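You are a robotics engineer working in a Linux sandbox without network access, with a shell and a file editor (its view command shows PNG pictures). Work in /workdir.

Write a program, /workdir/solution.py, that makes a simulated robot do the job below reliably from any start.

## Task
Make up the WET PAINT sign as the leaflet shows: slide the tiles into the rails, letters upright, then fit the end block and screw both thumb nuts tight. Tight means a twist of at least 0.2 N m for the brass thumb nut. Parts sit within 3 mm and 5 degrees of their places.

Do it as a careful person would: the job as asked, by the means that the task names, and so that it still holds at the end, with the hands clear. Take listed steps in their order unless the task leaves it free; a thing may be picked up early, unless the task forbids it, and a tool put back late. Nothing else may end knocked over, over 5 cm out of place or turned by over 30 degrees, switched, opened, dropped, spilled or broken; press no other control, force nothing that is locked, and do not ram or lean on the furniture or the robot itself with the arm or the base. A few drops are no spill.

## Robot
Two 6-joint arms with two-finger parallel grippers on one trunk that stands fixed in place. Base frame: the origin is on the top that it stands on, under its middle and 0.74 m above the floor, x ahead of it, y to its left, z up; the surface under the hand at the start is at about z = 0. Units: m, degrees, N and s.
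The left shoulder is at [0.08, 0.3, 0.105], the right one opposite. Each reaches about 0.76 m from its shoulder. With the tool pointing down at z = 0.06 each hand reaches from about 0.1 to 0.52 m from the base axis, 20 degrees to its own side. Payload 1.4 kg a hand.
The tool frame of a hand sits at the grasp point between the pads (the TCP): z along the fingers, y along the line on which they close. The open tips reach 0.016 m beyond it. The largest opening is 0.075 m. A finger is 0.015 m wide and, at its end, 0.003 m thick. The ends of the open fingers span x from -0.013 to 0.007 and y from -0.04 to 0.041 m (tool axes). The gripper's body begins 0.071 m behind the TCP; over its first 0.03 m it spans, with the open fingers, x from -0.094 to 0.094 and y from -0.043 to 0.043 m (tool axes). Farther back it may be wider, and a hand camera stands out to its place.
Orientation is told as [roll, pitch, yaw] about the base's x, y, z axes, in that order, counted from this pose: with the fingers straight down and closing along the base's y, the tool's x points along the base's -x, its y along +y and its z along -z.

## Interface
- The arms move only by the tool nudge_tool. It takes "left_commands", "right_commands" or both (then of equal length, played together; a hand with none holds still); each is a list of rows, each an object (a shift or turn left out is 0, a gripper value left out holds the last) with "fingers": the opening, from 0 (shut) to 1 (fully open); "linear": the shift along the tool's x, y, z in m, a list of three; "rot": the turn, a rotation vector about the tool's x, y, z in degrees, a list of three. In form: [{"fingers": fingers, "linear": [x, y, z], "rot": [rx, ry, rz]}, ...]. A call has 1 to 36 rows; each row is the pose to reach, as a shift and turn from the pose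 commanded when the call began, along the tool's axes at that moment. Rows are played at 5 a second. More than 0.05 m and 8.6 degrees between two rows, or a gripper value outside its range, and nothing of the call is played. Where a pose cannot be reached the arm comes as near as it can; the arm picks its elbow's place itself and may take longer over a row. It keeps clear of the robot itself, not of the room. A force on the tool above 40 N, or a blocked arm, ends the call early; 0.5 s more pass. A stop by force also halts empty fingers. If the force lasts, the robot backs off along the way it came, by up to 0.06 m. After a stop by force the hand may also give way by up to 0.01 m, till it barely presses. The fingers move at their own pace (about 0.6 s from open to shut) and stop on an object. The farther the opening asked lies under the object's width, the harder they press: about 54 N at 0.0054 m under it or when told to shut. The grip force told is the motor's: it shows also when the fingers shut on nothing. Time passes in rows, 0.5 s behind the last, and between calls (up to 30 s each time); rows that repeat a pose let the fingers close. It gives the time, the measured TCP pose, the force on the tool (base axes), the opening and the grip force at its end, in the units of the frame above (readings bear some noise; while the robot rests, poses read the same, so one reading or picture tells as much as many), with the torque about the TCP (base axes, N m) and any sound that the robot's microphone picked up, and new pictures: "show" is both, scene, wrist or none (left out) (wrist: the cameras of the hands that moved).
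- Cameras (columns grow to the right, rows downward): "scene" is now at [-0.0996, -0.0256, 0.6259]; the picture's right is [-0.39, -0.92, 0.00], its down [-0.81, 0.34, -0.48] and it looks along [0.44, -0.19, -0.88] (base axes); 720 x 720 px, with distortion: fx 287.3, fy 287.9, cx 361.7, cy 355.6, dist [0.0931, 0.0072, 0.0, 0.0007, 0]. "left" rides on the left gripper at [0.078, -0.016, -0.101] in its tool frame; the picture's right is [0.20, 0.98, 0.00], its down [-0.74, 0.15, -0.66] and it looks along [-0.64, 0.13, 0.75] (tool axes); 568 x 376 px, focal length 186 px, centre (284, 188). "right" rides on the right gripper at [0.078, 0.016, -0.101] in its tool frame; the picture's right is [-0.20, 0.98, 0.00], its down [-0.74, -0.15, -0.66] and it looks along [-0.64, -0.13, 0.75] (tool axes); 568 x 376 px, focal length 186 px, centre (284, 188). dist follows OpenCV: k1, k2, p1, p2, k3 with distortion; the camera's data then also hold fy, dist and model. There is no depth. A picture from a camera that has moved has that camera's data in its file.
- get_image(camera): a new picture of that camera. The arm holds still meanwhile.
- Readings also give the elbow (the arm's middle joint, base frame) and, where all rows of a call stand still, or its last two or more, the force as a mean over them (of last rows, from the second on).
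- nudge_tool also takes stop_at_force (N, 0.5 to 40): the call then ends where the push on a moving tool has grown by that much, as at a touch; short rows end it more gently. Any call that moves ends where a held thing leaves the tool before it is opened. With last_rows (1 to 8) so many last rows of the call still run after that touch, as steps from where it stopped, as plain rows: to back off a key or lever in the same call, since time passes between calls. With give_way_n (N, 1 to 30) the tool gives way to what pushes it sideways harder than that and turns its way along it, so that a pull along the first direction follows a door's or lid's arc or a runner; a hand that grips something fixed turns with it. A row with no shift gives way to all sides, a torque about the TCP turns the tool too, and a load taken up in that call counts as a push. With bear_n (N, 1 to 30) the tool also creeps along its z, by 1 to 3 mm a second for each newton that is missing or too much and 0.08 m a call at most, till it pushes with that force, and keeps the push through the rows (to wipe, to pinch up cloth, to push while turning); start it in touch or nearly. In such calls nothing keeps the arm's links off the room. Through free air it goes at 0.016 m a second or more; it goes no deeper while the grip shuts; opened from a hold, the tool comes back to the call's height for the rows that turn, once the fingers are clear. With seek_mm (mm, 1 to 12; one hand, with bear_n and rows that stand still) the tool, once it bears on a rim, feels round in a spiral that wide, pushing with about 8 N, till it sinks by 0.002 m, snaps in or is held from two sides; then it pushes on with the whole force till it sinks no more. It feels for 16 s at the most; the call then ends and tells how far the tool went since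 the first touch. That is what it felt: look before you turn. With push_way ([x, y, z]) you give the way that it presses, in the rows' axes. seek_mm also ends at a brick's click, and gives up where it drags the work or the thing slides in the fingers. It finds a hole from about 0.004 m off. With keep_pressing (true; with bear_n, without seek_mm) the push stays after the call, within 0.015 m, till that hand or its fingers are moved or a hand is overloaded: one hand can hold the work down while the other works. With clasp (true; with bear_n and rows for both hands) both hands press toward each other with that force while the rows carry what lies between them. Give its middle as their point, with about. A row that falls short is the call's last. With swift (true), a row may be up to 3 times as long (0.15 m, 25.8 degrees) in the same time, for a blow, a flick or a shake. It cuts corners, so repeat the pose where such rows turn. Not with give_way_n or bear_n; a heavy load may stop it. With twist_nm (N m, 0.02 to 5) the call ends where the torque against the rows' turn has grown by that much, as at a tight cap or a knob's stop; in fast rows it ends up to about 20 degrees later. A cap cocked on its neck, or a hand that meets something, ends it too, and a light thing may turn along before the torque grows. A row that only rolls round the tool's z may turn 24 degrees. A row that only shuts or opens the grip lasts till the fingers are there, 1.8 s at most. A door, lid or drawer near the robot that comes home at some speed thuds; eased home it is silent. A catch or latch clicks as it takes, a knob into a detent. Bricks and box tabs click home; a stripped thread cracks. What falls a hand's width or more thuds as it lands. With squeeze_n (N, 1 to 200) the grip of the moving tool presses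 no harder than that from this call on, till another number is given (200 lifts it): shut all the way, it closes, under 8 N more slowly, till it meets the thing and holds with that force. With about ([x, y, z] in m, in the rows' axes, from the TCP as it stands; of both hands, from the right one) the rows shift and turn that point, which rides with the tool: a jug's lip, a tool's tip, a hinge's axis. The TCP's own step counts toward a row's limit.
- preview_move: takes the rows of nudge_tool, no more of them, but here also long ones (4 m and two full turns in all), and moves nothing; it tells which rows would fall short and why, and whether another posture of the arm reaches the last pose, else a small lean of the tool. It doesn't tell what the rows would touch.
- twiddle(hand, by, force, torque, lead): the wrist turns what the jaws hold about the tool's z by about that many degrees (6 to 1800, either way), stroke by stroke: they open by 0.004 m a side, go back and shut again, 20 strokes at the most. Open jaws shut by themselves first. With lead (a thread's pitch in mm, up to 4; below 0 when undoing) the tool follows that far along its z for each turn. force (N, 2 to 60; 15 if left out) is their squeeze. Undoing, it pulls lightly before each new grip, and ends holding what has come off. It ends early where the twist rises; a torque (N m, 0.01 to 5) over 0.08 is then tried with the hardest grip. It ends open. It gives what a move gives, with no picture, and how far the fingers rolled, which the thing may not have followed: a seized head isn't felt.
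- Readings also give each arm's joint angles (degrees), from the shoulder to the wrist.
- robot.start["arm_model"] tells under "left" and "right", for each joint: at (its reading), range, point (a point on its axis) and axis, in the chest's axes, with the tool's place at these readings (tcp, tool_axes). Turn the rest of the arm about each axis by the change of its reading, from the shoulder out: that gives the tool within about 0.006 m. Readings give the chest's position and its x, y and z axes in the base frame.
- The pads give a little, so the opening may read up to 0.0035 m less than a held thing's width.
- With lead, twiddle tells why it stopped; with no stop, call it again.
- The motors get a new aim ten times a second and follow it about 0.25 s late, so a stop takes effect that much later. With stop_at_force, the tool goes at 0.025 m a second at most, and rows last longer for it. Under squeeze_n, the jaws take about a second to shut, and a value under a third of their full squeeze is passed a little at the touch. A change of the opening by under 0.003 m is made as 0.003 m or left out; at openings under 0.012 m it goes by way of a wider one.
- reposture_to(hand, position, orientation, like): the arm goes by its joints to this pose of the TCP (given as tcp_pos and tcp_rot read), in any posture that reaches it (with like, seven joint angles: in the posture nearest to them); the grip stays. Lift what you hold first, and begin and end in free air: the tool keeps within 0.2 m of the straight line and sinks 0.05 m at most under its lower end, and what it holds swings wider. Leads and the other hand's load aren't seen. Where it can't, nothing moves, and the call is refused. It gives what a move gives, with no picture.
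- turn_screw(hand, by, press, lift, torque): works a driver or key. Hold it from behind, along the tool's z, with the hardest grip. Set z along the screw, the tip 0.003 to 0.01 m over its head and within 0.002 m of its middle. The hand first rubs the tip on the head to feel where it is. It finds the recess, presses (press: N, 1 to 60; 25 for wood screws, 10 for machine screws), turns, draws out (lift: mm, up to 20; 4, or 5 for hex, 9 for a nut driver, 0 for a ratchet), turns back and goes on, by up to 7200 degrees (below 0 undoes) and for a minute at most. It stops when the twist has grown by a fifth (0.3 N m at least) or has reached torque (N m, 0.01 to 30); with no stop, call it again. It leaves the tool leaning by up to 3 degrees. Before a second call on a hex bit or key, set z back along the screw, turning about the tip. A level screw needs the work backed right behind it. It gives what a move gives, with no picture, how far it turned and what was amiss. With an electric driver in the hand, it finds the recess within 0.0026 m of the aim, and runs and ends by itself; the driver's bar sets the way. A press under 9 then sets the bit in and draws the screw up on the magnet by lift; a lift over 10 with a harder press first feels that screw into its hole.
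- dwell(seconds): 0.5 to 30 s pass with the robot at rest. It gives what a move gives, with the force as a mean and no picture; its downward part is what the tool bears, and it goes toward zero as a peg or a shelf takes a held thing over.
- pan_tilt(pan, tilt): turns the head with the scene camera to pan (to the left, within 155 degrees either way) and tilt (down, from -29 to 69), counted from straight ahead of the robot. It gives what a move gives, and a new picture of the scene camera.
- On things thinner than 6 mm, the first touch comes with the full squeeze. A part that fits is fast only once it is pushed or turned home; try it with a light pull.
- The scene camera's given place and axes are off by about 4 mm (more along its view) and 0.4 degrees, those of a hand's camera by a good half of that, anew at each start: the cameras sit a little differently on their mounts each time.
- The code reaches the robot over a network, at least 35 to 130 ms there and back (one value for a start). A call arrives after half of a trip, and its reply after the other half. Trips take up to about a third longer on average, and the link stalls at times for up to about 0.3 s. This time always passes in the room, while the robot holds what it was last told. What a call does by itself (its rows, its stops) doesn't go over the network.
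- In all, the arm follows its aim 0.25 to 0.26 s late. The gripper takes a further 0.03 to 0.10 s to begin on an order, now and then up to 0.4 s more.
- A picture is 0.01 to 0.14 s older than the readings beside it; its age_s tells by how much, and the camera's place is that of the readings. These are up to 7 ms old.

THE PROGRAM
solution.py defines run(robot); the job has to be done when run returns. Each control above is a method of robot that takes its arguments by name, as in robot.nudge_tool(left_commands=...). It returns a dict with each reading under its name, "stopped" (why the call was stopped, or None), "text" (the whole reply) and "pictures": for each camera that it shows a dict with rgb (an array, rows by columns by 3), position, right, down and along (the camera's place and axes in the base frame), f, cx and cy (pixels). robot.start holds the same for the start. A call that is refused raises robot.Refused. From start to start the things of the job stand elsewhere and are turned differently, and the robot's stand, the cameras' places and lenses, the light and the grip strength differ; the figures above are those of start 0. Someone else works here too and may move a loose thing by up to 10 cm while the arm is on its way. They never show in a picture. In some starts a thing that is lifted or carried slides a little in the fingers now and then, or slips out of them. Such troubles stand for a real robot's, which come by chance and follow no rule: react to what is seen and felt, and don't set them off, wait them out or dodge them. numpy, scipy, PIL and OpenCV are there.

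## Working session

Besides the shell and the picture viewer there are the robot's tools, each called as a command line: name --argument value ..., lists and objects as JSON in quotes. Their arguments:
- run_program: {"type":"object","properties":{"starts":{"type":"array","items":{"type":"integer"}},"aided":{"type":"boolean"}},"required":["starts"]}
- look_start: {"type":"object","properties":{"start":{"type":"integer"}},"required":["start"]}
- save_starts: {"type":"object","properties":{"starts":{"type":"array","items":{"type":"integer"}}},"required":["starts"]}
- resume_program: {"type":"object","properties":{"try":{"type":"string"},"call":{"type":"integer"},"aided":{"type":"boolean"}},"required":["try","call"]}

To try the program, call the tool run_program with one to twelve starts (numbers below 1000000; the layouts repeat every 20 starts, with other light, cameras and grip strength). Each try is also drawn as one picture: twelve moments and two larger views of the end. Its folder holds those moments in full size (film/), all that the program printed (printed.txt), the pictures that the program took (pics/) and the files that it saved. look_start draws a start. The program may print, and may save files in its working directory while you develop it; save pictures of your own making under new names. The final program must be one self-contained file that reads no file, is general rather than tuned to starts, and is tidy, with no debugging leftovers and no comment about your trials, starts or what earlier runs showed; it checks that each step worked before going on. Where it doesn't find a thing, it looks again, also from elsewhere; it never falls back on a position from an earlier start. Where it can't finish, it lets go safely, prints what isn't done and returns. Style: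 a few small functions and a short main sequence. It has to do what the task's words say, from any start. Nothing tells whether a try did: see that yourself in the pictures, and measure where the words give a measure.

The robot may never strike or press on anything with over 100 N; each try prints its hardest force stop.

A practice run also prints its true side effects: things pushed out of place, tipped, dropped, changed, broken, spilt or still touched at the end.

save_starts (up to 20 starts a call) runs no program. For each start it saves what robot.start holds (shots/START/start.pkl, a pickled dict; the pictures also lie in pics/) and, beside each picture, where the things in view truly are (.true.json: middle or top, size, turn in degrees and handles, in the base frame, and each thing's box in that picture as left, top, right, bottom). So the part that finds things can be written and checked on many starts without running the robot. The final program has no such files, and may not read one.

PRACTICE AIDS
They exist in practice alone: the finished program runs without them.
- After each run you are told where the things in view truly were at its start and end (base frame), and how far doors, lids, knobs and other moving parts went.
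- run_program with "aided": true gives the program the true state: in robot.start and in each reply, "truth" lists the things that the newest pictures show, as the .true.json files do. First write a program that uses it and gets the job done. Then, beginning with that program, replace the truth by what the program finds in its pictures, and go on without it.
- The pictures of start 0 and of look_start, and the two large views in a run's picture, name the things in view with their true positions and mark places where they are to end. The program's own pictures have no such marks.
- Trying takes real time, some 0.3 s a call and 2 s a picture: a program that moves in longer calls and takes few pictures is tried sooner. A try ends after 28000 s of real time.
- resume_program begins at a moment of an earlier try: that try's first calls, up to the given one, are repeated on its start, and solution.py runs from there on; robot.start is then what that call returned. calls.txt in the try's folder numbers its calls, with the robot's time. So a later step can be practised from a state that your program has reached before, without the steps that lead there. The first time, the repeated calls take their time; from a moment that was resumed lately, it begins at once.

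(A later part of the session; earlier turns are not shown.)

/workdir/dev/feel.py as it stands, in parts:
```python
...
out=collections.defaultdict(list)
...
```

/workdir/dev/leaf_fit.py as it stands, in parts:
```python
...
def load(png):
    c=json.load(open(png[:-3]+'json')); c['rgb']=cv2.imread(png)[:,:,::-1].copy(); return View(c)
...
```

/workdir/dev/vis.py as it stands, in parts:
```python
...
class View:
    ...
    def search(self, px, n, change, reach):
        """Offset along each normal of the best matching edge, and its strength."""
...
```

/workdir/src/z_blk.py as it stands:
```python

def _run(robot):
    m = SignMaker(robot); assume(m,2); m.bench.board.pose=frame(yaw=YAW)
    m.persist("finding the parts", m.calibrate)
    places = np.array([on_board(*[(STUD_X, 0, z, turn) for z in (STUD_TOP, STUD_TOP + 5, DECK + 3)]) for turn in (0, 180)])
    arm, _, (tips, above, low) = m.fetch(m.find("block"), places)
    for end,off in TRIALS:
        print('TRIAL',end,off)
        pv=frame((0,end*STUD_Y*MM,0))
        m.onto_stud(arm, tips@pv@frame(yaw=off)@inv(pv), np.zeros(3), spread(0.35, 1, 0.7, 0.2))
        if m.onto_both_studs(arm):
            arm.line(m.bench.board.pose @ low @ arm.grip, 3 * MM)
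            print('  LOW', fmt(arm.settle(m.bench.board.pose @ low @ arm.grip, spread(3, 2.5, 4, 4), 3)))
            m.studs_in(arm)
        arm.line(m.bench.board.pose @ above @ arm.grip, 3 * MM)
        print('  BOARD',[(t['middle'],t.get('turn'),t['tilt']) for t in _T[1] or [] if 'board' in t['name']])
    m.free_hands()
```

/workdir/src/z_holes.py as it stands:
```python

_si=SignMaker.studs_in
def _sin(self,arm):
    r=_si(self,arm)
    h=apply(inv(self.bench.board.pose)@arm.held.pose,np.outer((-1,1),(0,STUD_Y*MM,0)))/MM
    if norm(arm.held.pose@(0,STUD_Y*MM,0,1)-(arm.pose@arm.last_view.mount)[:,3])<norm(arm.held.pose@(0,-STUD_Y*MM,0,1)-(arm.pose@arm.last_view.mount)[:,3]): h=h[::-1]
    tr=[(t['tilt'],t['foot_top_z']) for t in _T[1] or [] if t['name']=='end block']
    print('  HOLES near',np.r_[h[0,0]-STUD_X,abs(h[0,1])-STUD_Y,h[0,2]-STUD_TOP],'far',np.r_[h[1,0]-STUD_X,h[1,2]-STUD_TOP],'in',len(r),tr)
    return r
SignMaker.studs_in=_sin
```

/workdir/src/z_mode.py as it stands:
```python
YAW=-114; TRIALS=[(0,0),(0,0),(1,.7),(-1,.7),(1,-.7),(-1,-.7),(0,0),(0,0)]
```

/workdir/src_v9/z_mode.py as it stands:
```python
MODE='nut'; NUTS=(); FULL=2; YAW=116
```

```bash
cd /workdir && python3 - <<'EOF'
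import json,glob,pickle
f=sorted(glob.glob('/workdir/shots/*/pics/*scene.true.json'))[0]
d=json.load(open(f)); print(d.keys())
for k,v in d.items():
    if isinstance(v,list) and v and isinstance(v[0],dict): print(v[0])
for s in (0,13,19,10,12):
    d=json.load(open(sorted(glob.glob(f'/workdir/shots/{s}/pics/*scene.true.json'))[0]))
    for k,v in d.items():
        if isinstance(v,list) and v and isinstance(v[0],dict): print(s,[t for t in v if 'board' in t['name']][0])
EOF
```

```text
dict_keys(['time_s', 'things'])
{'name': 'railed sign board', 'centre': [0.305, -0.224, 0.019], 'size': [0.322, 0.176, 0.038], 'yaw': 41.0, 'tilt': 0, 'foot_top_z': [0.0, 0.038], 'box': [302, 272, 444, 371]}
0 {'name': 'railed sign board', 'centre': [0.305, -0.224, 0.019], 'size': [0.322, 0.176, 0.038], 'yaw': 41.0, 'tilt': 0, 'foot_top_z': [0.0, 0.038], 'box': [302, 272, 444, 371]}
13 {'name': 'railed sign board', 'centre': [0.352, -0.094, 0.019], 'size': [0.322, 0.176, 0.038], 'yaw': -88.0, 'tilt': 0, 'foot_top_z': [0.0, 0.038], 'box': [289, 247, 429, 332]}
19 {'name': 'railed sign board', 'centre': [0.263, -0.023, 0.019], 'size': [0.322, 0.176, 0.038], 'yaw': -27.0, 'tilt': 0, 'foot_top_z': [0.0, 0.038], 'box': [295, 287, 435, 438]}
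10 {'name': 'railed sign board', 'centre': [0.261, 0.027, 0.019], 'size': [0.322, 0.176, 0.038], 'yaw': -21.0, 'tilt': 0, 'foot_top_z': [0.0, 0.038], 'box': [281, 335, 399, 470]}
12 {'name': 'railed sign board', 'centre': [0.357, -0.235, 0.019], 'size': [0.322, 0.176, 0.038], 'yaw': -114.0, 'tilt': 0, 'foot_top_z': [0.0, 0.038], 'box': [320, 331, 461, 406]}
```

```bash
cd /workdir && sed -i "s/(t\['middle'\],t.get('turn'),t\['tilt'\])/(t['centre'],t['yaw'],t['tilt'])/" src/z_blk.py && echo "YAW=41; TRIALS=[(0,0),(1,1.0),(-1,1.0),(1,-1.0),(-1,-1.0),(1,1.5),(-1,-1.5)]" > src/z_mode.py && ./mk.sh z_debug.py z_holes.py z_mode.py z_blk.py
```

```text
1802 solution.py
```

resume_program --try "060_start600" --call 430 --aided true

```text
start 600: the program ran to its end; ended at 1036 s after 217 calls; force stops 0; side effects: none; picture: runs/068_start600/film.png
truly, at the start (base frame, m): railed sign board middle [0.305, -0.224, 0.019], turned 41.0 degrees; diamond tile middle [0.434, 0.081, 0.011], turned -88.0 degrees; letter w tile middle [0.465, -0.526, 0.011], turned -97.0 degrees; letter e tile middle [0.345, 0.169, 0.011], turned -88.0 degrees; letter t tile middle [0.262, 0.076, 0.011], turned -88.0 degrees; diamond tile middle [0.371, -0.59, 0.011], turned -97.0 degrees; letter p tile middle [0.259, 0.166, 0.011], turned -88.0 degrees; letter a tile middle [0.457, -0.6, 0.011], turned -97.0 degrees; letter i tile middle [0.431, 0.171, 0.011], turned -88.0 degrees; letter n tile middle [0.348, 0.079, 0.011], turned -88.0 degrees; letter t tile middle [0.38, -0.516, 0.011], turned -97.0 degrees; end block middle [0.392, -0.67, 0.01], turned -97.0 degrees; brass thumb nut middle [0.106, -0.461, 0.007], turned -152.0 degrees; brass thumb nut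 middle [0.257, -0.564, 0.011], turned -47.0 degrees; tile tray middle [0.346, 0.124, 0.007], turned -88.0 degrees; end block tray middle [0.371, -0.593, 0.007], turned -97.0 degrees
truly, at the end (base frame, m): railed sign board middle [0.305, -0.224, 0.019], turned 41.0 degrees; diamond tile middle [0.214, -0.255, 0.021], turned 41.0 degrees; letter w tile middle [0.247, -0.226, 0.021], turned 41.0 degrees; letter e tile middle [0.281, -0.198, 0.021], turned 41.0 degrees; letter t tile middle [0.314, -0.169, 0.021], turned 41.0 degrees; diamond tile middle [0.348, -0.14, 0.021], turned 41.0 degrees; letter p tile middle [0.261, -0.309, 0.021], turned 41.0 degrees; letter a tile middle [0.295, -0.28, 0.021], turned 41.0 degrees; letter i tile middle [0.328, -0.252, 0.021], turned 41.0 degrees; letter n tile middle [0.362, -0.223, 0.021], turned 41.0 degrees; letter t tile middle [0.395, -0.195, 0.021], turned 41.0 degrees; end block middle [0.39, -0.671, 0.01], turned -97.0 degrees; brass thumb nut middle [0.106, -0.461, 0.007], turned -152.0 degrees; end block tray middle [0.371, -0.593, 0.007], turned -97.0 degrees; orange t-shirt middle [0.297, -0.84, 0.035], its own corners (two of the hem, then the upper outer ends) [[0.216, -0.835, 0.002], [0.292, -0.817, 0.001], [0.313, -0.938, 0.001], [0.236, -0.767, 0.003]], the middle of its top edge [0.389, -0.893, 0.002], 17% lying open
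```

```bash
cd /workdir && grep -v "^ L.*>board" runs/068_start600/out.txt | cut -c1-150
```

```text
== finding the parts t=0 call [0]
 S1 board[300, -219, 0]:0.97 tray:0.85 tray:0.65 nut[251, -558, 4]:0.67 block[385, -665, 4]:0.93
 L3 c12 l [ 1.7 -0.2 -0.5  0.3  0.2 -0.8] 
 L4 c14 l [ 0.4  1.9  0.9  0.1 -0.3  0.1] 
 L6 c22 r [ 0.4 -0.5  1.5 -0.1  0.5  0.1] nut:0.13
 L7 c24 r [-1.9  3.4 -0.8  0.9  0.2 -0. ] 
 cal left [ 0.6  0.2  0.1  1.1  0.8 -3.2] [ 4.6  4.9  0.8  0.4 -0.3 -0.2] lens [-2.  -1.2  1.1  0.1 -0.1 -0.2] 0.98
 cal right [ 0.  -0.   0.2  1.8 -0.9 -1.3] [ 6.   1.1 -3.4  0.4 -0.6  0. ] lens [ 0.6  1.8 -0.5  0.   0.1  0.3] 0.87
 plan block [ 386. -667.    4.] right turn 90 lean 16 op 56 1 calls 6
 L8 c36 r [-4.5 -0.5 -1.7  0.3 -0.1  0.1] >block:0.77
 L9 c38 r [-1.5 -1.8  0.1  0.  -0.  -0.2] >block:0.78
TRIAL 0 0
   settle left [ 0.4  0.2  0.6 -0.1 -0.2  0. ] 5
 L13 c67 r [-0.3 -0.1 -0.4 -0.   0.1  0. ]  held [ 0.   0.1 -0.1 -0.1 -0.   0.1] 0.85 @[ 136.7    0.5   32.1 -180. ] @[ 136.7    0.5   32.1 -180. ]
  HOLES near [-0.7  0.5 -5.6] far [-0.6 -6.1] in 2 [(0, [0.032, 0.045])]
  LOW [ 0.8  0.1 -2.3 -0.1 -0.1 -0. ]
 L14 c69 r [ 0.1  0.4  0.2  0.1  0.  -0. ]  held [-0.4 -0.1  0.1  0.   0.1  0. ] 0.80 @[ 136.9    0.5   19.2 -180. ] @[ 136.9    0.5   19.2 -180. ]
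  HOLES near [ -0.5   0.5 -18.5] far [ -0.4 -19.1] in 2 [(0, [0.019, 0.032])]
  BOARD [([0.305, -0.224, 0.019], 41.0, 0)]
TRIAL 1 1.0
   settle left [ 0.4  1.   1.   0.1 -0.2  0.2] 12
   settle left [-0.  -0.6 -0.3 -0.   0.2  0.1] 5
 L18 c96 r [ 0.1 -0.7  0.3  0.  -0.  -0.1]  held [ 0.   0.2  0.1  0.  -0.   0.1] 0.83 @[ 136.2   -0.6   33.5 -179.4] @[ 136.2   -0.6   33.5 -179.4]
  HOLES near [-1.9 -0.6 -4.7] far [-0.4 -4.4] in 2 [(0, [0.034, 0.046])]
  LOW [ 0.7  1.  -2.4 -0.   0.  -0.3]
 L19 c98 r [ 0.1  0.1  0.1 -0.   0.   0.2]  held [-0.1  0.  -0.1 -0.3 -0.   0. ] 0.90 @[ 136.3   -0.5   19.2 -179.5] @[ 136.3   -0.5   19.2 -179.5]
  HOLES near [ -1.6  -0.5 -18.8] far [ -0.4 -18.7] in 2 [(0, [0.019, 0.032])]
  BOARD [([0.305, -0.224, 0.019], 41.0, 0)]
TRIAL -1 1.0
 L23 c109 r [ 0.   0.2  0.1  0.  -0.   0. ]  held [-0.7 -0.5  0.1  0.1 -2.6  0.1] 0.80 @[ 138.5   -0.5   34.  -179. ] @[ 138.5   -0.5   34.  -179. ]
  HOLES near [-0.1 -0.6 -7.4] far [ 2.5 -0.5] in 1 [(3, [0.03, 0.051])]
 L24 c111 r [-0.1 -0.2 -0.2 -0.   0.  -0. ] nut:0.55 held [ 0.6  0.4  0.2 -0.  -0.1 -0. ] 0.82 @[ 136.2    0.8   30.3 -179.5] @[ 136.2    0.8   30.3 -
  HOLES near [ -1.8   0.7 -11.3] far [-0.4 -4.2] in 2 [(3, [0.026, 0.047])]
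  LOW [ 1.2  0.3 -1.5  0.7  0.3  0.1]
 L25 c113 r [-0.2  0.9  0.2 -0.  -0.   0.1] nut:0.53 held [-0.5 -0.  -0.3 -0.1 -0.1  0.1] 0.88 @[ 136.7    1.    18.7 -179.9] @[ 136.7    1.    18.7 -
  HOLES near [ -0.7   1.  -20.3] far [ -0.5 -18.2] in 2 [(1, [0.018, 0.033])]
  BOARD [([0.305, -0.224, 0.019], 41.0, 0)]
TRIAL 1 -1.0
   settle left [ 0.3 -0.2 -3.7 -0.1  0.1 -0.1] 5
 L29 c128 r [ 0.3 -0.3  0.5 -0.  -0.1 -0. ] nut:0.38 held [ 0.2 -0.2 -0.1 -0.2  0.5  0.1] 0.89 @[138.4  -0.2  37.2 179. ] @[138.4  -0.2  37.2 179. ]
  HOLES near [ 2.4 -0.3 -0.2] far [-0.3 -1.3] in 0 [(0, [0.037, 0.05])]
  BOARD [([0.305, -0.224, 0.019], 41.0, 0)]
TRIAL -1 -1.0
   settle left [-0.8 -1.2 -2.5 -0.2  0.3 -0.1] 5
 L33 c150 r [ 0.3 -0.4  0.3  0.1  0.  -0.1]  held [ 0.3 -0.2 -0.1  0.   1.4 -0.1] 0.94 @[137.2   0.1  35.8 179. ] @[137.2   0.1  35.8 179. ]
  HOLES near [ 1.2  0.  -0.3] far [-1.3 -4. ] in 1 [(1, [0.034, 0.051])]
 L34 c152 r [-0.2  0.4 -0.4 -0.   0.   0. ]  held [-0.  -0.1  0.1 -0.1  0.3  0.2] 0.83 @[136.1   0.8  27.6 179.3] @[136.1   0.8  27.6 179.3]
  HOLES near [-0.3  0.7 -8. ] far [ -2.1 -12.7] in 2 [(2, [0.025, 0.043])]
  LOW [-0.2  0.1 -2.1 -0.4 -0.6  0.3]
 L35 c154 r [-0.  -0.7  0.   0.   0.  -0.1]  held [ 0.3  0.2 -0.2  0.2 -0.1 -0.2] 0.92 @[137.   -0.3  18.8 179.7] @[137.   -0.3  18.8 179.7]
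  HOLES near [  0.   -0.3 -18.3] far [ -0.7 -20.1] in 2 [(1, [0.018, 0.032])]
  BOARD [([0.305, -0.224, 0.019], 41.0, 0)]
TRIAL 1 1.5
   settle left [ 0.2  0.2  1.6  0.   0.1 -0.1] 12
   settle left [-1.2 -1.3 -3.6  0.1  0.4 -0.2] 5
 L39 c188 r [ 0.5 -0.5  0.3  0.  -0.1  0. ]  held [ 0.3  0.3  0.  -0.2 -0.1  0.1] 0.85 @[ 137.5   -0.6   36.8 -178.4] @[ 137.5   -0.6   36.8 -178.4]
  HOLES near [-1.9 -0.6 -1.7] far [ 2.4 -0.7] in 0 [(1, [0.036, 0.05])]
  BOARD [([0.305, -0.224, 0.019], 41.0, 0)]
TRIAL -1 -1.5
   settle left [-1.6 -0.4 -4.1 -0.2  0.2  0.1] 5
 L43 c205 r [ 0.5 -0.3  0.3 -0.  -0.1  0. ]  held [ 0.5 -0.2  0.2  0.1  0.5 -0.1] 0.92 @[136.9  -0.6  37.1 178.5] @[136.9  -0.6  37.1 178.5]
  HOLES near [ 1.5 -0.7 -0.4] far [-2.3 -1.4] in 0 [(0, [0.037, 0.05])]
  BOARD [([0.305, -0.224, 0.019], 41.0, 0)]
 L44 c210 r [-0.7  0.1 -0.2  0.1  0.2  0. ]  held [-0.6 -0.6 -0.2 -0.2  0.2  0. ] 0.61
END t=1036 calls 217 real 220
```

```bash
cd /workdir && echo "YAW=-27; TRIALS=[(0,0),(1,1.0),(-1,1.0),(1,-1.0),(-1,-1.0),(1,1.3),(-1,-1.3),(-1,1.3),(1,-1.3)]" > src/z_mode.py && ./mk.sh z_debug.py z_holes.py z_mode.py z_blk.py
```

```text
1802 solution.py
```

resume_program --try "061_start619" --call 404 --aided true

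```text
start 619: the program ran to its end; ended at 1079 s after 272 calls; force stops 0; side effects: none; picture: runs/069_start619/film.png
truly, at the start (base frame, m): railed sign board middle [0.263, -0.023, 0.019], turned -27.0 degrees; diamond tile middle [0.437, 0.287, 0.011], turned -101.0 degrees; letter w tile middle [0.439, -0.3, 0.011], turned -90.0 degrees; letter e tile middle [0.371, 0.393, 0.011], turned -101.0 degrees; letter t tile middle [0.268, 0.322, 0.011], turned -101.0 degrees; diamond tile middle [0.352, -0.374, 0.011], turned -90.0 degrees; letter p tile middle [0.286, 0.41, 0.011], turned -101.0 degrees; letter a tile middle [0.438, -0.375, 0.011], turned -90.0 degrees; letter i tile middle [0.455, 0.376, 0.011], turned -101.0 degrees; letter n tile middle [0.353, 0.305, 0.011], turned -101.0 degrees; letter t tile middle [0.353, -0.299, 0.011], turned -90.0 degrees; end block middle [0.381, -0.451, 0.01], turned -90.0 degrees; brass thumb nut middle [0.247, -0.224, 0.007], turned 31.0 degrees; brass thumb nut middle [0.247, -0.317, 0.011], turned 1.0 degrees; tile tray middle [0.362, 0.349, 0.007], turned -101.0 degrees; end block tray middle [0.352, -0.377, 0.007], turned -90.0 degrees
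truly, at the end (base frame, m): railed sign board middle [0.263, -0.023, 0.019], turned -27.0 degrees; diamond tile middle [0.357, -0.03, 0.021], turned -26.0 degrees; letter w tile middle [0.239, 0.029, 0.021], turned -26.0 degrees; letter e tile middle [0.278, 0.009, 0.021], turned -26.0 degrees; letter t tile middle [0.325, -0.094, 0.021], turned -26.0 degrees; diamond tile middle [0.199, 0.049, 0.021], turned -26.0 degrees; letter p tile middle [0.167, -0.015, 0.021], turned -26.0 degrees; letter a tile middle [0.207, -0.035, 0.021], turned -26.0 degrees; letter i tile middle [0.246, -0.055, 0.021], turned -26.0 degrees; letter n tile middle [0.285, -0.074, 0.021], turned -26.0 degrees; letter t tile middle [0.317, -0.01, 0.021], turned -26.0 degrees; end block middle [0.38, -0.449, 0.01], turned -90.0 degrees; brass thumb nut middle [0.247, -0.224, 0.007], turned 31.0 degrees; brass thumb nut middle [0.247, -0.317, 0.011], turned 1.0 degrees; end block tray middle [0.352, -0.377, 0.007], turned -90.0 degrees; orange t-shirt middle [0.297, -0.64, 0.035], its own corners (two of the hem, then the upper outer ends) [[0.216, -0.635, 0.002], [0.292, -0.617, 0.001], [0.313, -0.738, 0.001], [0.236, -0.567, 0.003]], the middle of its top edge [0.389, -0.693, 0.002], 17% lying open
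```

```bash
cd /workdir && grep "TRIAL\|HOLES\|LOW\|BOARD\|!!\|Trouble\|Error\|END" runs/069_start619/out.txt | cut -c1-150; echo "YAW=-88; TRIALS=[(0,0),(1,1.0),(-1,1.0),(1,-1.0),(-1,-1.0),(1,1.3),(-1,-1.3),(-1,1.3),(1,-1.3)]" > src/z_mode.py && ./mk.sh z_debug.py z_holes.py z_mode.py z_blk.py
```

```text
TRIAL 0 0
  HOLES near [-0.7  0.7 -4.1] far [-0.3 -6.7] in 2 [(1, [0.031, 0.044])]
  LOW [-0.2 -0.1 -0.4  0.4 -0.3  0.3]
  HOLES near [ -1.5   0.2 -18.4] far [ -0.2 -21.8] in 2 [(1, [0.015, 0.029])]
  BOARD [([0.263, -0.023, 0.019], -27.0, 0)]
TRIAL 1 1.0
  HOLES near [2.9 0.6 2. ] far [ 0.2 -3.7] in 1 [(1, [0.034, 0.051])]
  HOLES near [-0.5  0.4 -3.4] far [ -1.6 -12.5] in 2 [(3, [0.024, 0.047])]
  LOW [ 0.5 -0.7 -1.   0.2 -0.2 -0. ]
  HOLES near [ -1.7  -0.  -19.4] far [ -1.2 -19.6] in 2 [(1, [0.015, 0.031])]
  BOARD [([0.263, -0.023, 0.019], -27.0, 0)]
TRIAL -1 1.0
  HOLES near [-1.1 -0.3  2.8] far [-3.3 -0.3] in 0 [(1, [0.038, 0.051])]
  BOARD [([0.263, -0.023, 0.019], -27.0, 0)]
TRIAL 1 -1.0
  HOLES near [-2.3 -0.3 -4.9] far [ 0.  -5.5] in 2 [(0, [0.033, 0.045])]
  LOW [-0.3  0.  -1.  -0.  -0.1 -0. ]
  HOLES near [ -1.5  -0.1 -17.6] far [ -0.5 -20.4] in 2 [(0, [0.017, 0.03])]
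  BOARD [([0.263, -0.023, 0.019], -27.0, 0)]
TRIAL -1 -1.0
  HOLES near [ 0.4 -0.   3.7] far [ 2.9 -0.4] in 0 [(1, [0.038, 0.052])]
  BOARD [([0.263, -0.023, 0.019], -27.0, 0)]
TRIAL 1 1.3
  HOLES near [ 4.2  0.2 -0.9] far [  0.1 -10.1] in 1 [(4, [0.027, 0.051])]
  HOLES near [-0.1  0.9  0.4] far [ -1.7 -11.9] in 1 [(4, [0.025, 0.051])]
  BOARD [([0.263, -0.023, 0.019], -27.0, 0)]
TRIAL -1 -1.3
  HOLES near [ 0.4 -1.5  2.3] far [ 4.5 -0.3] in 0 [(0, [0.038, 0.051])]
  BOARD [([0.263, -0.023, 0.019], -27.0, 0)]
TRIAL -1 1.3
  HOLES near [ 0.2 -0.1  0.9] far [-2.5 -0.6] in 0 [(0, [0.038, 0.05])]
  BOARD [([0.263, -0.023, 0.019], -27.0, 0)]
TRIAL 1 -1.3
  HOLES near [-2.4 -0.8 -0.4] far [ 1.  -0.6] in 0 [(0, [0.037, 0.05])]
  BOARD [([0.263, -0.023, 0.019], -27.0, 0)]
END t=1079 calls 272 real 247
1802 solution.py
```

resume_program --try "061_start613" --call 486 --aided true

```text
start 613: the program ran to its end; ended at 1269 s after 312 calls; force stops 0; side effects: none; picture: runs/070_start613/film.png
truly, at the start (base frame, m): railed sign board middle [0.352, -0.094, 0.019], turned -88.0 degrees; diamond tile middle [0.452, 0.188, 0.011], turned -92.0 degrees; letter w tile middle [0.449, -0.359, 0.011], turned -98.0 degrees; letter e tile middle [0.369, 0.281, 0.011], turned -92.0 degrees; letter t tile middle [0.28, 0.194, 0.011], turned -92.0 degrees; diamond tile middle [0.353, -0.421, 0.011], turned -98.0 degrees; letter p tile middle [0.283, 0.284, 0.011], turned -92.0 degrees; letter a tile middle [0.439, -0.433, 0.011], turned -98.0 degrees; letter i tile middle [0.455, 0.278, 0.011], turned -92.0 degrees; letter n tile middle [0.366, 0.191, 0.011], turned -92.0 degrees; letter t tile middle [0.364, -0.347, 0.011], turned -98.0 degrees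; end block middle [0.372, -0.502, 0.01], turned -98.0 degrees; brass thumb nut middle [0.191, -0.237, 0.007], turned 44.0 degrees; brass thumb nut middle [0.264, -0.411, 0.011], turned 82.0 degrees; tile tray middle [0.368, 0.236, 0.007], turned -92.0 degrees; end block tray middle [0.353, -0.424, 0.007], turned -98.0 degrees
truly, at the end (base frame, m): railed sign board middle [0.352, -0.094, 0.019], turned -88.0 degrees; diamond tile middle [0.392, -0.179, 0.021], turned -88.0 degrees; letter w tile middle [0.387, -0.047, 0.021], turned -88.0 degrees; letter e tile middle [0.388, -0.091, 0.021], turned -88.0 degrees; letter t tile middle [0.32, -0.182, 0.021], turned -88.0 degrees; diamond tile middle [0.385, -0.003, 0.021], turned -88.0 degrees; letter p tile middle [0.313, -0.006, 0.021], turned -88.0 degrees; letter a tile middle [0.315, -0.05, 0.021], turned -88.0 degrees; letter i tile middle [0.317, -0.094, 0.021], turned -88.0 degrees; letter n tile middle [0.318, -0.138, 0.021], turned -88.0 degrees; letter t tile middle [0.39, -0.135, 0.021], turned -88.0 degrees; end block middle [0.372, -0.501, 0.01], turned -98.0 degrees; brass thumb nut middle [0.191, -0.237, 0.007], turned 44.0 degrees; brass thumb nut middle [0.264, -0.411, 0.011], turned 82.0 degrees; end block tray middle [0.353, -0.424, 0.007], turned -98.0 degrees; orange t-shirt middle [0.297, -0.74, 0.035], its own corners (two of the hem, then the upper outer ends) [[0.216, -0.735, 0.002], [0.292, -0.717, 0.001], [0.313, -0.838, 0.001], [0.236, -0.667, 0.003]], the middle of its top edge [0.389, -0.793, 0.002], 17% lying open
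```

```bash
cd /workdir && grep "TRIAL\|HOLES\|LOW\|BOARD\|!!\|Trouble\|Error\|END" runs/070_start613/out.txt | cut -c1-150
```

```text
TRIAL 0 0
  HOLES near [0.2 0.1 2.3] far [ 0.5 -0.9] in 0 [(0, [0.037, 0.05])]
  BOARD [([0.352, -0.094, 0.019], -88.0, 0)]
TRIAL 1 1.0
  HOLES near [ 3.6 -0.  -1.8] far [  0. -10.] in 1 [(4, [0.028, 0.051])]
  HOLES near [ 1.6  0.9 -2. ] far [  0.  -12.1] in 1 [(4, [0.025, 0.051])]
  BOARD [([0.352, -0.094, 0.019], -88.0, 0)]
TRIAL -1 1.0
  HOLES near [-0.6 -0.6 -2.9] far [-2.  -1.4] in 1 [(1, [0.034, 0.05])]
  HOLES near [-0.7  0.6 -7.8] far [-1.8 -7.7] in 2 [(1, [0.029, 0.043])]
  LOW [ 0.  -0.4 -3.7 -0.   0.   0.1]
  HOLES near [ -1.3   0.3 -17. ] far [ -1.4 -17.8] in 2 [(1, [0.019, 0.033])]
  BOARD [([0.352, -0.094, 0.019], -88.0, 0)]
TRIAL 1 -1.0
  HOLES near [-2.3 -0.5 -5.3] far [-0.  -5.5] in 2 [(0, [0.032, 0.045])]
  LOW [ 0.1 -0.1 -2.7 -0.4  0.2 -0. ]
  HOLES near [ -1.4   0.  -17.5] far [ -0.8 -18.5] in 2 [(1, [0.018, 0.033])]
  BOARD [([0.352, -0.094, 0.019], -88.0, 0)]
TRIAL -1 -1.0
  HOLES near [-0.6 -0.1 -2.8] far [ 1.5 -0.8] in 1 [(1, [0.034, 0.05])]
  HOLES near [-1.7 -0.8 -8.7] far [-0.  -8.5] in 2 [(1, [0.029, 0.043])]
  LOW [ 0.4 -1.  -2.9 -0.2 -0.  -0.1]
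  HOLES near [ -0.7   0.4 -18.5] far [ -0.6 -18.3] in 2 [(1, [0.019, 0.033])]
  BOARD [([0.352, -0.094, 0.019], -88.0, 0)]
TRIAL 1 1.3
  HOLES near [3.5 0.5 1. ] far [ 0.1 -1.2] in 0 [(0, [0.037, 0.05])]
  BOARD [([0.352, -0.094, 0.019], -88.0, 0)]
TRIAL -1 -1.3
  HOLES near [-0.7  0.2 -4.3] far [ 2.7 -0.7] in 1 [(2, [0.032, 0.051])]
  HOLES near [-1.4 -0.6 -5.6] far [ 1.3 -0.8] in 1 [(3, [0.031, 0.051])]
  BOARD [([0.352, -0.094, 0.019], -88.0, 0)]
TRIAL -1 1.3
  HOLES near [ 0.9 -0.   0.9] far [-1.9 -1.5] in 0 [(0, [0.037, 0.05])]
  BOARD [([0.352, -0.094, 0.019], -88.0, 0)]
TRIAL 1 -1.3
  HOLES near [-3.7 -0.2 -0.1] far [-1.3 -1. ] in 0 [(1, [0.035, 0.05])]
  BOARD [([0.352, -0.094, 0.019], -88.0, 0)]
END t=1268 calls 312 real 269
```

```bash
cd /workdir && grep -n "STUD_X\b" src/b_parts.py src/d_find.py | head; sed -n 1,182p src/b_parts.py | grep -n "def board_shape" -A32; ls runs | tail -60 | tr '\n' ' '; cat dev/heldstat.py
```

```text
src/b_parts.py:7:STOP_X, RAIL_END, STUD_X, STUD_Y, ROW_Y, TILE_WIDTH = -111.6, 111.5, 137.3, 74.25, 36.1, 44.1
src/b_parts.py:88:    return Shape(prisms + [(disc(STUD_X, s * STUD_Y, 2.8), DECK, STUD_TOP, STEEL, STEEL) for s in (-1, 1)], 4)
src/d_find.py:93:    parts, screwed_block = tiles_in(view), Thing("block", board.pose @ frame((-STUD_X * MM, 0, 0)))
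79:def board_shape():
80-    prisms = [(box(-161, 161, -88.2, 88.2), 0, DECK, WOOD, WOOD),
81-              (box(-161, STOP_X, -88.2, 88.2), DECK, 24.8, BROWN, BROWN)]
82-    x0, x1, x2, lead = STOP_X, RAIL_END - 9.2, RAIL_END, 3.2
83-    for mid, out, z0, z1 in ((6.4, 65.5, DECK, 18.1), (10.5, 61.8, 18.1, RAIL_TOP)):
84-        rails = [[(x0, -mid), (x1, -mid), (x2, lead - mid), (x2, mid - lead), (x1, mid), (x0, mid)]]
85-        outer = np.array([(x0, out), (x1, out), (x2, out + lead), (x2, 88.3), (x0, 88.3)])
86-        rails += [outer * (1, -1), outer]
87-        prisms += [(rail, z0, z1, RAIL, RAIL) for rail in rails]
88-    return Shape(prisms + [(disc(STUD_X, s * STUD_Y, 2.8), DECK, STUD_TOP, STEEL, STEEL) for s in (-1, 1)], 4)
89-
90-
91-def tile_shape(glyph):
92-    return Shape([(box(-22.1, 22.1, -29.1, 29.1), 0, 3.4, FLANK, FLANK),
93-                  (box(-22.1, 22.1, -24.1, 24.1), 3.4, 10.6, FACE, FLANK)]
94-                 + [(outline, 10.6, 12.9, RED, RED) for outline in glyph], 2.5)
95-
96-
97-def fingers_shape():
98-    """The fully open fingers in the tool's frame."""
99-    prisms, levels = [], [cut[0] for cut in FINGER_CUTS]
100-    for side in (-1, 1):
101-        rings = [box(x0, x1, side * 37.5, side * (37.5 + thick)) for _, x0, x1, thick in FINGER_CUTS]
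102-        prisms += [(rings[k:k + 2], *levels[k:k + 2], RAIL, RAIL) for k in range(len(levels) - 1)]
103-    shape = Shape(prisms, 1.5)
104-    lengthwise = abs(shape.tangents[:, 2]) > 0.3
105-    shape.points, shape.tangents = shape.points[lengthwise], shape.tangents[lengthwise]
106-    return shape
107-
108-
109-SHAPES = {letter: tile_shape(glyph) for letter, glyph in GLYPHS.items()}
110-SHAPES["board"], SHAPES["fingers"], SHAPES["blank"] = board_shape(), fingers_shape(), tile_shape([])
111-SHAPES["block"] = Shape([(box(-24.2, 24.2, -88, 88), 0, BLOCK_HEIGHT, BROWN, BROWN)]
053_start549 054_start551 055_start540 056_start547 057_start560 057_start561 057_start566 057_start573 057_start574 057_start575 058_start561 059_start561 060_start600 060_start603 060_start604 060_start607 060_start608 060_start609 060_start611 060_start616 060_start617 060_start618 061_start601 061_start602 061_start605 061_start606 061_start610 061_start611 061_start612 061_start613 061_start614 061_start615 061_start619 062_start700 062_start701 062_start702 062_start703 062_start704 062_start705 062_start706 062_start707 062_start708 062_start709 063_start710 063_start711 063_start712 063_start713 063_start714 063_start715 063_start716 063_start717 063_start718 063_start719 064_start712 065_start712 066_start712 067_start712 068_start600 069_start619 070_start613 import re,glob,collections,numpy as np
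st=collections.defaultdict(list); wn=collections.defaultdict(list)
for f in sorted(glob.glob('runs/0[4-6]*/out.txt')):
    kind=None
    for l in open(f):
        m=re.match(r' plan (\S+) ',l)
        if m: kind=m.group(1)
        m=re.match(r' L(\d+) c\d+ . (FAIL)?.* held \[([^]]*)\] ([01]\.\d+)',l)
        if m: st[kind].append((float(m.group(4)),f.split('/')[1],m.group(1),m.group(2) or ''))
        m=re.match(r' L(\d+) c\d+ . (FAIL)?.*>(\S+):([01]\.\d+)',l)
        if m: wn[m.group(3)].append((float(m.group(4)),f.split('/')[1],m.group(1),m.group(2) or ''))
for name,d in (('held',st),('wanted',wn)):
  print(name)
  for k,v in d.items():
    v.sort(); print(' ',k,len(v),np.percentile([x[0] for x in v],[1,5,25,50]).round(2),' '.join('%.2f%s(%s:%s)'%(a,'F' if f else '',r.replace('_start','/'),n) for a,r,n,f in v[:7]))
```

```bash
cd /workdir && cat src/b_parts.py
```

```text
# ---------------------------------------------------------------- the parts (outlines in mm)

TABLE, WOOD, RAIL, BROWN, FACE, FLANK, RED, TRAY, BRASS, STEEL, HOLE, HAND = range(12)
COLOURS = np.array([(165, 165, 160), (195, 145, 85), (50, 52, 56), (80, 50, 35), (235, 235, 232), (165, 165, 160),
                    (185, 35, 40), (220, 190, 125), (200, 150, 40), (170, 170, 175), (30, 22, 16), (45, 45, 45)], float)
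DECK, RAIL_TOP, STUD_TOP, BLOCK_HEIGHT = 13.6, 20.8, 38.0, 12.0
STOP_X, RAIL_END, STUD_X, STUD_Y, ROW_Y, TILE_WIDTH = -111.6, 111.5, 137.3, 74.25, 36.1, 44.1
ROWS = (("*WET*", ROW_Y), ("PAINT", -ROW_Y))
STOCK = list(ROWS[0][0] + ROWS[1][0]) + ["block", "nut", "nut", "back"]
# Sections through a finger in the tool's frame: z, the two ends of x, the thickness.
FINGER_CUTS = ((-35, -39.6, 9.4, 12.7), (-20.8, -32.3, 9.4, 7.6), (-2.8, -20.4, 7.1, 4.9),
               (9.2, -11.2, 7.7, 2.5), (16.7, -3.4, 7.7, 0.3))
SYMMETRY = {"back": 180, "*": 180, "I": 180, "N": 180, "block": 180, "nut": 1}


def box(x0, x1, y0, y1):
    return [(x0, y0), (x1, y0), (x1, y1), (x0, y1)]


def disc(x, y, radius, corners=12):
    angles = np.arange(corners) * 2 * np.pi / corners
    return np.c_[x + radius * np.cos(angles), y + radius * np.sin(angles)]


def stroke(bottom_left, bottom_right, top_left, top_right):
    return [(bottom_left, -18.3), (bottom_right, -18.3), (top_right, 18.3), (top_left, 18.3)]


def stem(left, right):
    return stroke(left, right, left, right)


def with_mirror(*outlines):
    return list(outlines) + [[(-x, y) for x, y in outline] for outline in outlines]


GLYPHS = {
    "*": [[(0, 13.5), (-10.6, 0), (0, -13.5), (10.6, 0)]],
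    "W": with_mirror(stroke(7.2, 11.5, 13.4, 18.7), stroke(5.2, 10, -1.2, 2.8)),
    "E": [stem(-15, -7.5), box(-15, 13.8, 12.8, 18.3), box(-15, 12.2, -2.8, 2.8), box(-15, 14.9, -18.3, -12.8)],
    "T": [stem(-3.6, 3.6), box(-15.3, 15.3, 12.8, 18.3)],
    "P": [stem(-15.1, -7.8), [(-8, 18.3), (5, 18.3), (10.5, 16.2), (14, 12.5), (4, 12.8), (-8, 12.8)],
          [(4, 12.8), (14, 12.5), (15.2, 6.5), (7.9, 8.5)], [(7.9, 4.5), (7.9, 8.5), (15.2, 6.5), (13.6, 0), (4, 0.5)],
          [(-8, -5.3), (4, -5.3), (10, -3.5), (13.6, 0), (4, 0.5), (-8, 0.5)]],
    "A": with_mirror(stroke(9.2, 15.2, -1.2, 3.6)) + [box(-8, 8, -8.5, -3.4)],
    "I": [stem(-3.6, 3.6)],
    "N": with_mirror(stem(8.9, 15.4)) + [stroke(7.5, 15.4, -15.4, -7.5)],
}


def hull_planes(points):
    planes = ConvexHull(points).equations
    return planes[np.unique(planes.round(5), axis=0, return_index=True)[1]]


class Shape:
    """Convex prisms (outline, bottom, top, material of the top, of the sides) and points along their edges.

    A prism that tapers has two outlines. lying is the pose of the prisms, if they do not stand as given.
    """

    def __init__(self, prisms, step=3.0, lying=np.eye(4)):
        self.prisms, self.solids, points, tangents = prisms, [], [], []
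        for outline, z0, z1, top, side in prisms:
            rings = np.broadcast_to(outline, (2, *np.shape(outline)[-2:]))
            low, high = (apply(lying, np.c_[ring, np.full(len(ring), z)] * MM) for ring, z in zip(rings, (z0, z1)))
            self.solids.append((hull_planes(np.vstack([low, high])), top, side))
            edges = list(zip(high, np.roll(high, 1, 0)))
            edges += list(zip(low, np.roll(low, 1, 0))) if z1 - z0 > 0.5 else []
            edges += list(zip(low, high)) if z1 - z0 > 3 else []
            for a, b in edges:
                count = max(1, int(norm(b - a) / MM / step))
                points += [a + (b - a) * (k + 0.5) / count for k in range(count)]
                tangents += [(b - a) / norm(b - a)] * count
        self.points, self.tangents = np.array(points), np.array(tangents)
        self.size = np.r_[2 * abs(self.points[:, :2]).max(0), self.points[:, 2].max()]


def board_shape():
    prisms = [(box(-161, 161, -88.2, 88.2), 0, DECK, WOOD, WOOD),
              (box(-161, STOP_X, -88.2, 88.2), DECK, 24.8, BROWN, BROWN)]
    x0, x1, x2, lead = STOP_X, RAIL_END - 9.2, RAIL_END, 3.2
    for mid, out, z0, z1 in ((6.4, 65.5, DECK, 18.1), (10.5, 61.8, 18.1, RAIL_TOP)):
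        rails = [[(x0, -mid), (x1, -mid), (x2, lead - mid), (x2, mid - lead), (x1, mid), (x0, mid)]]
        outer = np.array([(x0, out), (x1, out), (x2, out + lead), (x2, 88.3), (x0, 88.3)])
        rails += [outer * (1, -1), outer]
        prisms += [(rail, z0, z1, RAIL, RAIL) for rail in rails]
    return Shape(prisms + [(disc(STUD_X, s * STUD_Y, 2.8), DECK, STUD_TOP, STEEL, STEEL) for s in (-1, 1)], 4)


def tile_shape(glyph):
    return Shape([(box(-22.1, 22.1, -29.1, 29.1), 0, 3.4, FLANK, FLANK),
                  (box(-22.1, 22.1, -24.1, 24.1), 3.4, 10.6, FACE, FLANK)]
                 + [(outline, 10.6, 12.9, RED, RED) for outline in glyph], 2.5)


def fingers_shape():
    """The fully open fingers in the tool's frame."""
    prisms, levels = [], [cut[0] for cut in FINGER_CUTS]
    for side in (-1, 1):
        rings = [box(x0, x1, side * 37.5, side * (37.5 + thick)) for _, x0, x1, thick in FINGER_CUTS]
        prisms += [(rings[k:k + 2], *levels[k:k + 2], RAIL, RAIL) for k in range(len(levels) - 1)]
    shape = Shape(prisms, 1.5)
    lengthwise = abs(shape.tangents[:, 2]) > 0.3
    shape.points, shape.tangents = shape.points[lengthwise], shape.tangents[lengthwise]
    return shape


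SHAPES = {letter: tile_shape(glyph) for letter, glyph in GLYPHS.items()}
SHAPES["board"], SHAPES["fingers"], SHAPES["blank"] = board_shape(), fingers_shape(), tile_shape([])
SHAPES["block"] = Shape([(box(-24.2, 24.2, -88, 88), 0, BLOCK_HEIGHT, BROWN, BROWN)]
                        + [(disc(0, s * STUD_Y, 3.5), BLOCK_HEIGHT, BLOCK_HEIGHT + 0.05, HOLE, HOLE) for s in (-1, 1)])
SHAPES["back"] = Shape([(box(-22.1, 22.1, -24.1, 24.1), 2.3, 9.5, FLANK, FLANK),
                        (box(-22.1, 22.1, -29.1, 29.1), 9.5, 12.9, FACE, FLANK)], 2.5)
SHAPES["shadow"] = Shape([(box(-2.1, 2.1, -88, 88), 0, 0.05, HOLE, HOLE)])
SHAPES["nut"] = Shape([(disc(0, 0, 6.5), 0, 3.8, BRASS, BRASS), (disc(0, 0, 13.15, 32), 3.8, 13.8, BRASS, BRASS),
                       (disc(0, 0, 2.9), 13.8, 13.85, HOLE, HOLE)])
SHAPES["upturned nut"] = Shape([(disc(0, 0, 13.15, 32), 0, 10, BRASS, BRASS), (disc(0, 0, 6.5), 10, 13.8, BRASS, BRASS),
                                (disc(0, 0, 2.9), 13.8, 13.85, HOLE, HOLE)])
SHAPES["standing nut"] = Shape(SHAPES["nut"].prisms + [(disc(0, 0, 2.9), -0.05, 0, HOLE, HOLE)],
                               lying=frame((0, -8.8 * MM, 13.15 * MM), roll=-90))
SHAPES["leaflet"] = Shape([([box(0, 193, -210, 210), box(134, 136, -210, 210)], 0, 265, FACE, FACE)], 8)
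SHAPES["tray"] = Shape([(box(-115, 115, -140, 140), 0, 4, TRAY, TRAY)]
                       + [(box(s * 111, s * 115, -140, 140), 4, 13, TRAY, TRAY) for s in (-1, 1)]
                       + [(box(-115, 115, s * 136, s * 140), 4, 13, TRAY, TRAY) for s in (-1, 1)], 12)


class Thing:
    """A part, where it is believed to be, and the doubt that has arisen about that since it was last measured."""

    def __init__(self, kind, pose=np.eye(4)):
        self.kind, self.shape, self.pose = kind, SHAPES[kind], pose
        self.doubt = level(5, 3)

    def correct(self, twist):
        self.pose = nudged(self.pose, twist)

    def foot(self, share, count):
        """A grid of points over this share of its underside, in its own frame."""
        steps = np.linspace(-0.5, 0.5, count)
        return np.array(list(itertools.product(steps, steps, [0]))) * self.shape.size * share


def apart(one, other):
    return norm(one.pose[:2, 3] - other.pose[:2, 3])


def joined(base, parts):
    """The shape of a thing with the parts that lie on it."""
    prisms = list(base.shape.prisms)
    for part in parts:
        T = inv(base.pose) @ part.pose
        x, y, z = T[:3, 3] / MM
        prisms += [(outline @ T[:2, :2].T + (x, y), z0 + z, z1 + z, top, side)
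                   for outline, z0, z1, top, side in part.shape.prisms]
    return Shape(prisms, 4)


def cast(origin, targets, bodies):
    """Material met by the ray to each target, and at which share of the way; bodies are (pose, solids)."""
    depth, stuff = np.full(len(targets), np.inf), np.full(len(targets), TABLE)
    for T, solids in bodies:
        start, rays = apply(inv(T), origin), (targets - origin) @ T[:3, :3]
        for planes, top, side in solids:
            slope = rays @ planes[:, :3].T
            t = -(planes[:, :3] @ start + planes[:, 3]) / np.where(slope == 0, 1e-12, slope)
            enter = np.where(slope < 0, t, -np.inf)
            near = enter.max(1)
            hit = (near < np.where(slope >= 0, t, np.inf).min(1)) & (near > 0) & (near < depth)
            depth[hit] = near[hit]
            stuff[hit] = np.where(planes[enter[hit].argmax(1), 2] > 0.9, top, side)
    return stuff, depth


def clearance(points, things):
    """How far each point is at least from the things; below zero inside one."""
    gap = np.full(points.shape[:-1], np.inf)
    for thing in things:
        own = apply(inv(thing.pose), points)
        for planes, _, _ in thing.shape.solids:
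            gap = np.minimum(gap, (own @ planes[:, :3].T + planes[:, 3]).max(-1))
    return gap
```

```bash
cd /workdir && cat > dev/bias.py <<'EOF'
import re,glob,collections,numpy as np,sys
np.set_printoptions(precision=2,suppress=True,linewidth=200)
nut_in,nut_out,blk=[],[],[]
for f in sorted(glob.glob('runs/0[4-9]*/out.txt')):
    if int(f[5:8])<int(sys.argv[1]): continue
    kind=None; L=open(f).read().split('\n'); hand=None
    for i,l in enumerate(L):
        m=re.match(r' plan (\S+) ',l)
        if m: kind=m.group(1)
        m=re.match(r' L(\d+) c\d+ (.) .* held \[([^]]*)\] ([01]\.\d+) @\[([^]]*)\]',l)
        if m and kind=='nut' and '>board' not in l:
            p=np.array(m.group(5).split(),float)
            prev=re.match(r' L(\d+) c\d+ . .* held \[([^]]*)\] ([01]\.\d+) @\[([^]]*)\]',[x for x in L[:i] if x.startswith(' L')][-1])
            if not prev: continue
            q=np.array(prev.group(4).split(),float)
            (nut_in if p[2]<35 else nut_out).append([p[0]-137.3,abs(p[1])-74.25,np.sign(p[1]),q[0]-137.3,abs(q[1])-74.25])
        if kind=='block' and l.startswith(' L') and 'held' not in l and '>block' not in l:
            m=re.search(r'@\[([^]]*)\]',l)
            if m:
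                p=np.array(m.group(1).split(),float)
                if p[2]<17: blk.append([p[0]-137.3,p[1]])
for n,v in (('nut in',nut_in),('nut out',nut_out),('block down',blk)):
    v=np.array(v); print(n,len(v),'median',np.median(v,0),'sd',v.std(0))
v=np.array(nut_in)
for s in (-1,1): print(s,np.median(v[v[:,2]==s],0))
EOF
python3 dev/bias.py 42; python3 dev/feel.py 42; cat dev/feel.py
```

```text
nut in 100 median [-0.9   0.15  1.    0.1  -0.05] sd [0.76 0.62 1.   0.66 0.78]
nut out 24 median [-0.9 -0.7  1.  -0.3 -0.2] sd [2.91 3.32 0.75 1.82 1.67]
block down 47 median [-0.4  0. ] sd [0.46 0.53]
-1 [-0.9   0.35 -1.    0.1  -0.05]
1 [-1.1  -0.05  1.    0.1  -0.05]
0 42/300:B1,N1,N1 57/560:B9,N1,N1 60/600:B8,N1,N2
1 42/321:B1,N1,N1 57/561:B1,N0 59/561:N1 61/601:B1,N1,N1
2 44/302:B1,N1,N1 46/502:B1,N6 50/542:B5,N2,N1 61/602:B1,N1,N1
3 42/303:B1 43/303:N1,N1 44/323:B1,N1,N1 44/343:B1,N1,N1 60/603:B1,N1,N1
4 42/304:B1,N1,N1 50/544:B1,N2 52/544:B1 60/604:B1,N1,N1
5 46/505:B3,N1,N1 61/605:B1,N1,N1
6 44/306:B1,N1,N1 57/566:B1,N1,N1 61/606:B1,N1,N1
7 42/307:B1,N1,N1 50/547:B1,N1,N1 56/547:N1 60/607:B1,N1,N1
8 42/308:B1,N1,N1 60/608:B1,N1,N1
9 46/509:B5,N13 53/549:B1 60/609:B2,N1,N1
10 42/330:B1,N2,N1 61/610:B1,N1,N1
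11 42/311:B1,N1,N1 54/551:B1 60/611:B1,N1,N4 61/611:B1,N1,N1
12 61/612:B1,N1,N1
13 50/553:B1 51/553:B1 57/573:B1,N1,N1 61/613:B4,N1,N1
14 44/314:B1,N1,N1 57/574:B1,N1,N1 61/614:B2,N1,N1
15 50/555:B7,N1,N1 57/575:B1,N1,N1 61/615:B1,N1,N1
16 44/316:B5,N2,N1 46/516:B5,N1 60/616:B1,N1,N1
17 44/317:B1,N1,N1 60/617:B1,N1,N1
18 44/318:B1,N1,N1 60/618:B2,N1,N1
19 61/619:B4,N1,N1
import re,glob,collections,sys
out=collections.defaultdict(list)
for f in sorted(glob.glob('runs/0[4-9]*/out.txt')):
    run=f.split('/')[1]; n=int(run[:3]); s=int(run.split('start')[1])
    if n<int(sys.argv[1]): continue
    step=None; cnt=collections.Counter(); k=0
    for l in open(f):
        if l.startswith('=='):
            k+=1; step=('B' if 'block' in l else 'N%d'%k if 'nut' in l else None)
        if step and re.match(r' L\d+ .*>board.* held ',l): cnt[step]+=1
    if cnt: out[s%20].append('%d/%d:'%(n,s)+','.join('%s%.0f'%(a[0],b/3) for a,b in cnt.items()))
for k in sorted(out): print(k,' '.join(out[k]))
```

```bash
cd /workdir && ls runs/063_start713 runs/063_start713/film | head -40; ls runs/063_start713/pics | head -5; grep -rl "thumb nut" runs/06[0-3]* --include=* 2>/dev/null | sed 's/.*\///' | sed 's/[0-9]\+/N/' | sort | uniq -c
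```

```text
runs/063_start713:
calls.txt
film
film.png
pics
printed.txt
solution.py

runs/063_start713/film:
00_0s.png
01_43s.png
02_116s.png
03_168s.png
04_241s.png
05_340s.png
06_522s.png
07_718s.png
08_893s.png
09_1052s.png
10_1309s.png
11_1532s.png
000_left.json
000_left.png
000_right.json
000_right.png
000_scene.json
     21 out.txt
     41 solution.py
```

```bash
cd /workdir && sed -i 's/111.5, 137.3, 74.25/111.5, 136.4, 74.25/' src/b_parts.py && grep -n "136.4" src/b_parts.py && sed -i 's/137.3/136.4/g' dev/bias.py && cat src/z_lies.py && ./mk.sh z_debug.py z_holes.py z_lies.py
```

```text
7:STOP_X, RAIL_END, STUD_X, STUD_Y, ROW_Y, TILE_WIDTH = -111.6, 111.5, 136.4, 74.25, 36.1, 44.1
_hil=how_it_lies
def how_it_lies(view,part,things):
    _N[0]+=1
    pickle.dump(dict(view={k:(v.astype(np.uint8) if k=='rgb' else v) for k,v in vars(view).items() if k!='feat'},part=things.index(part),things=[(t.kind,t.pose,t.shape.prisms if t.kind=='board' else None) for t in things]),open('lies%03d.pkl'%_N[0],'wb'))
    r=_hil(view,part,things)
    sc=[t for t in things if t is not part]+[r]
    print(' LIES',_N[0],r.kind,'same' if r is part else '',(r.pose[:3,3]*1000).round(),'yaw %.0f tilt %.0f sup %.2f'%(yaw_of(r.pose),tilt_of(r.pose),view.support([r],sc)))
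    cv2.imwrite('o%03d.jpg'%_N[0],overlay(view,[r],sc),[1,80])
    return r
1793 solution.py
```

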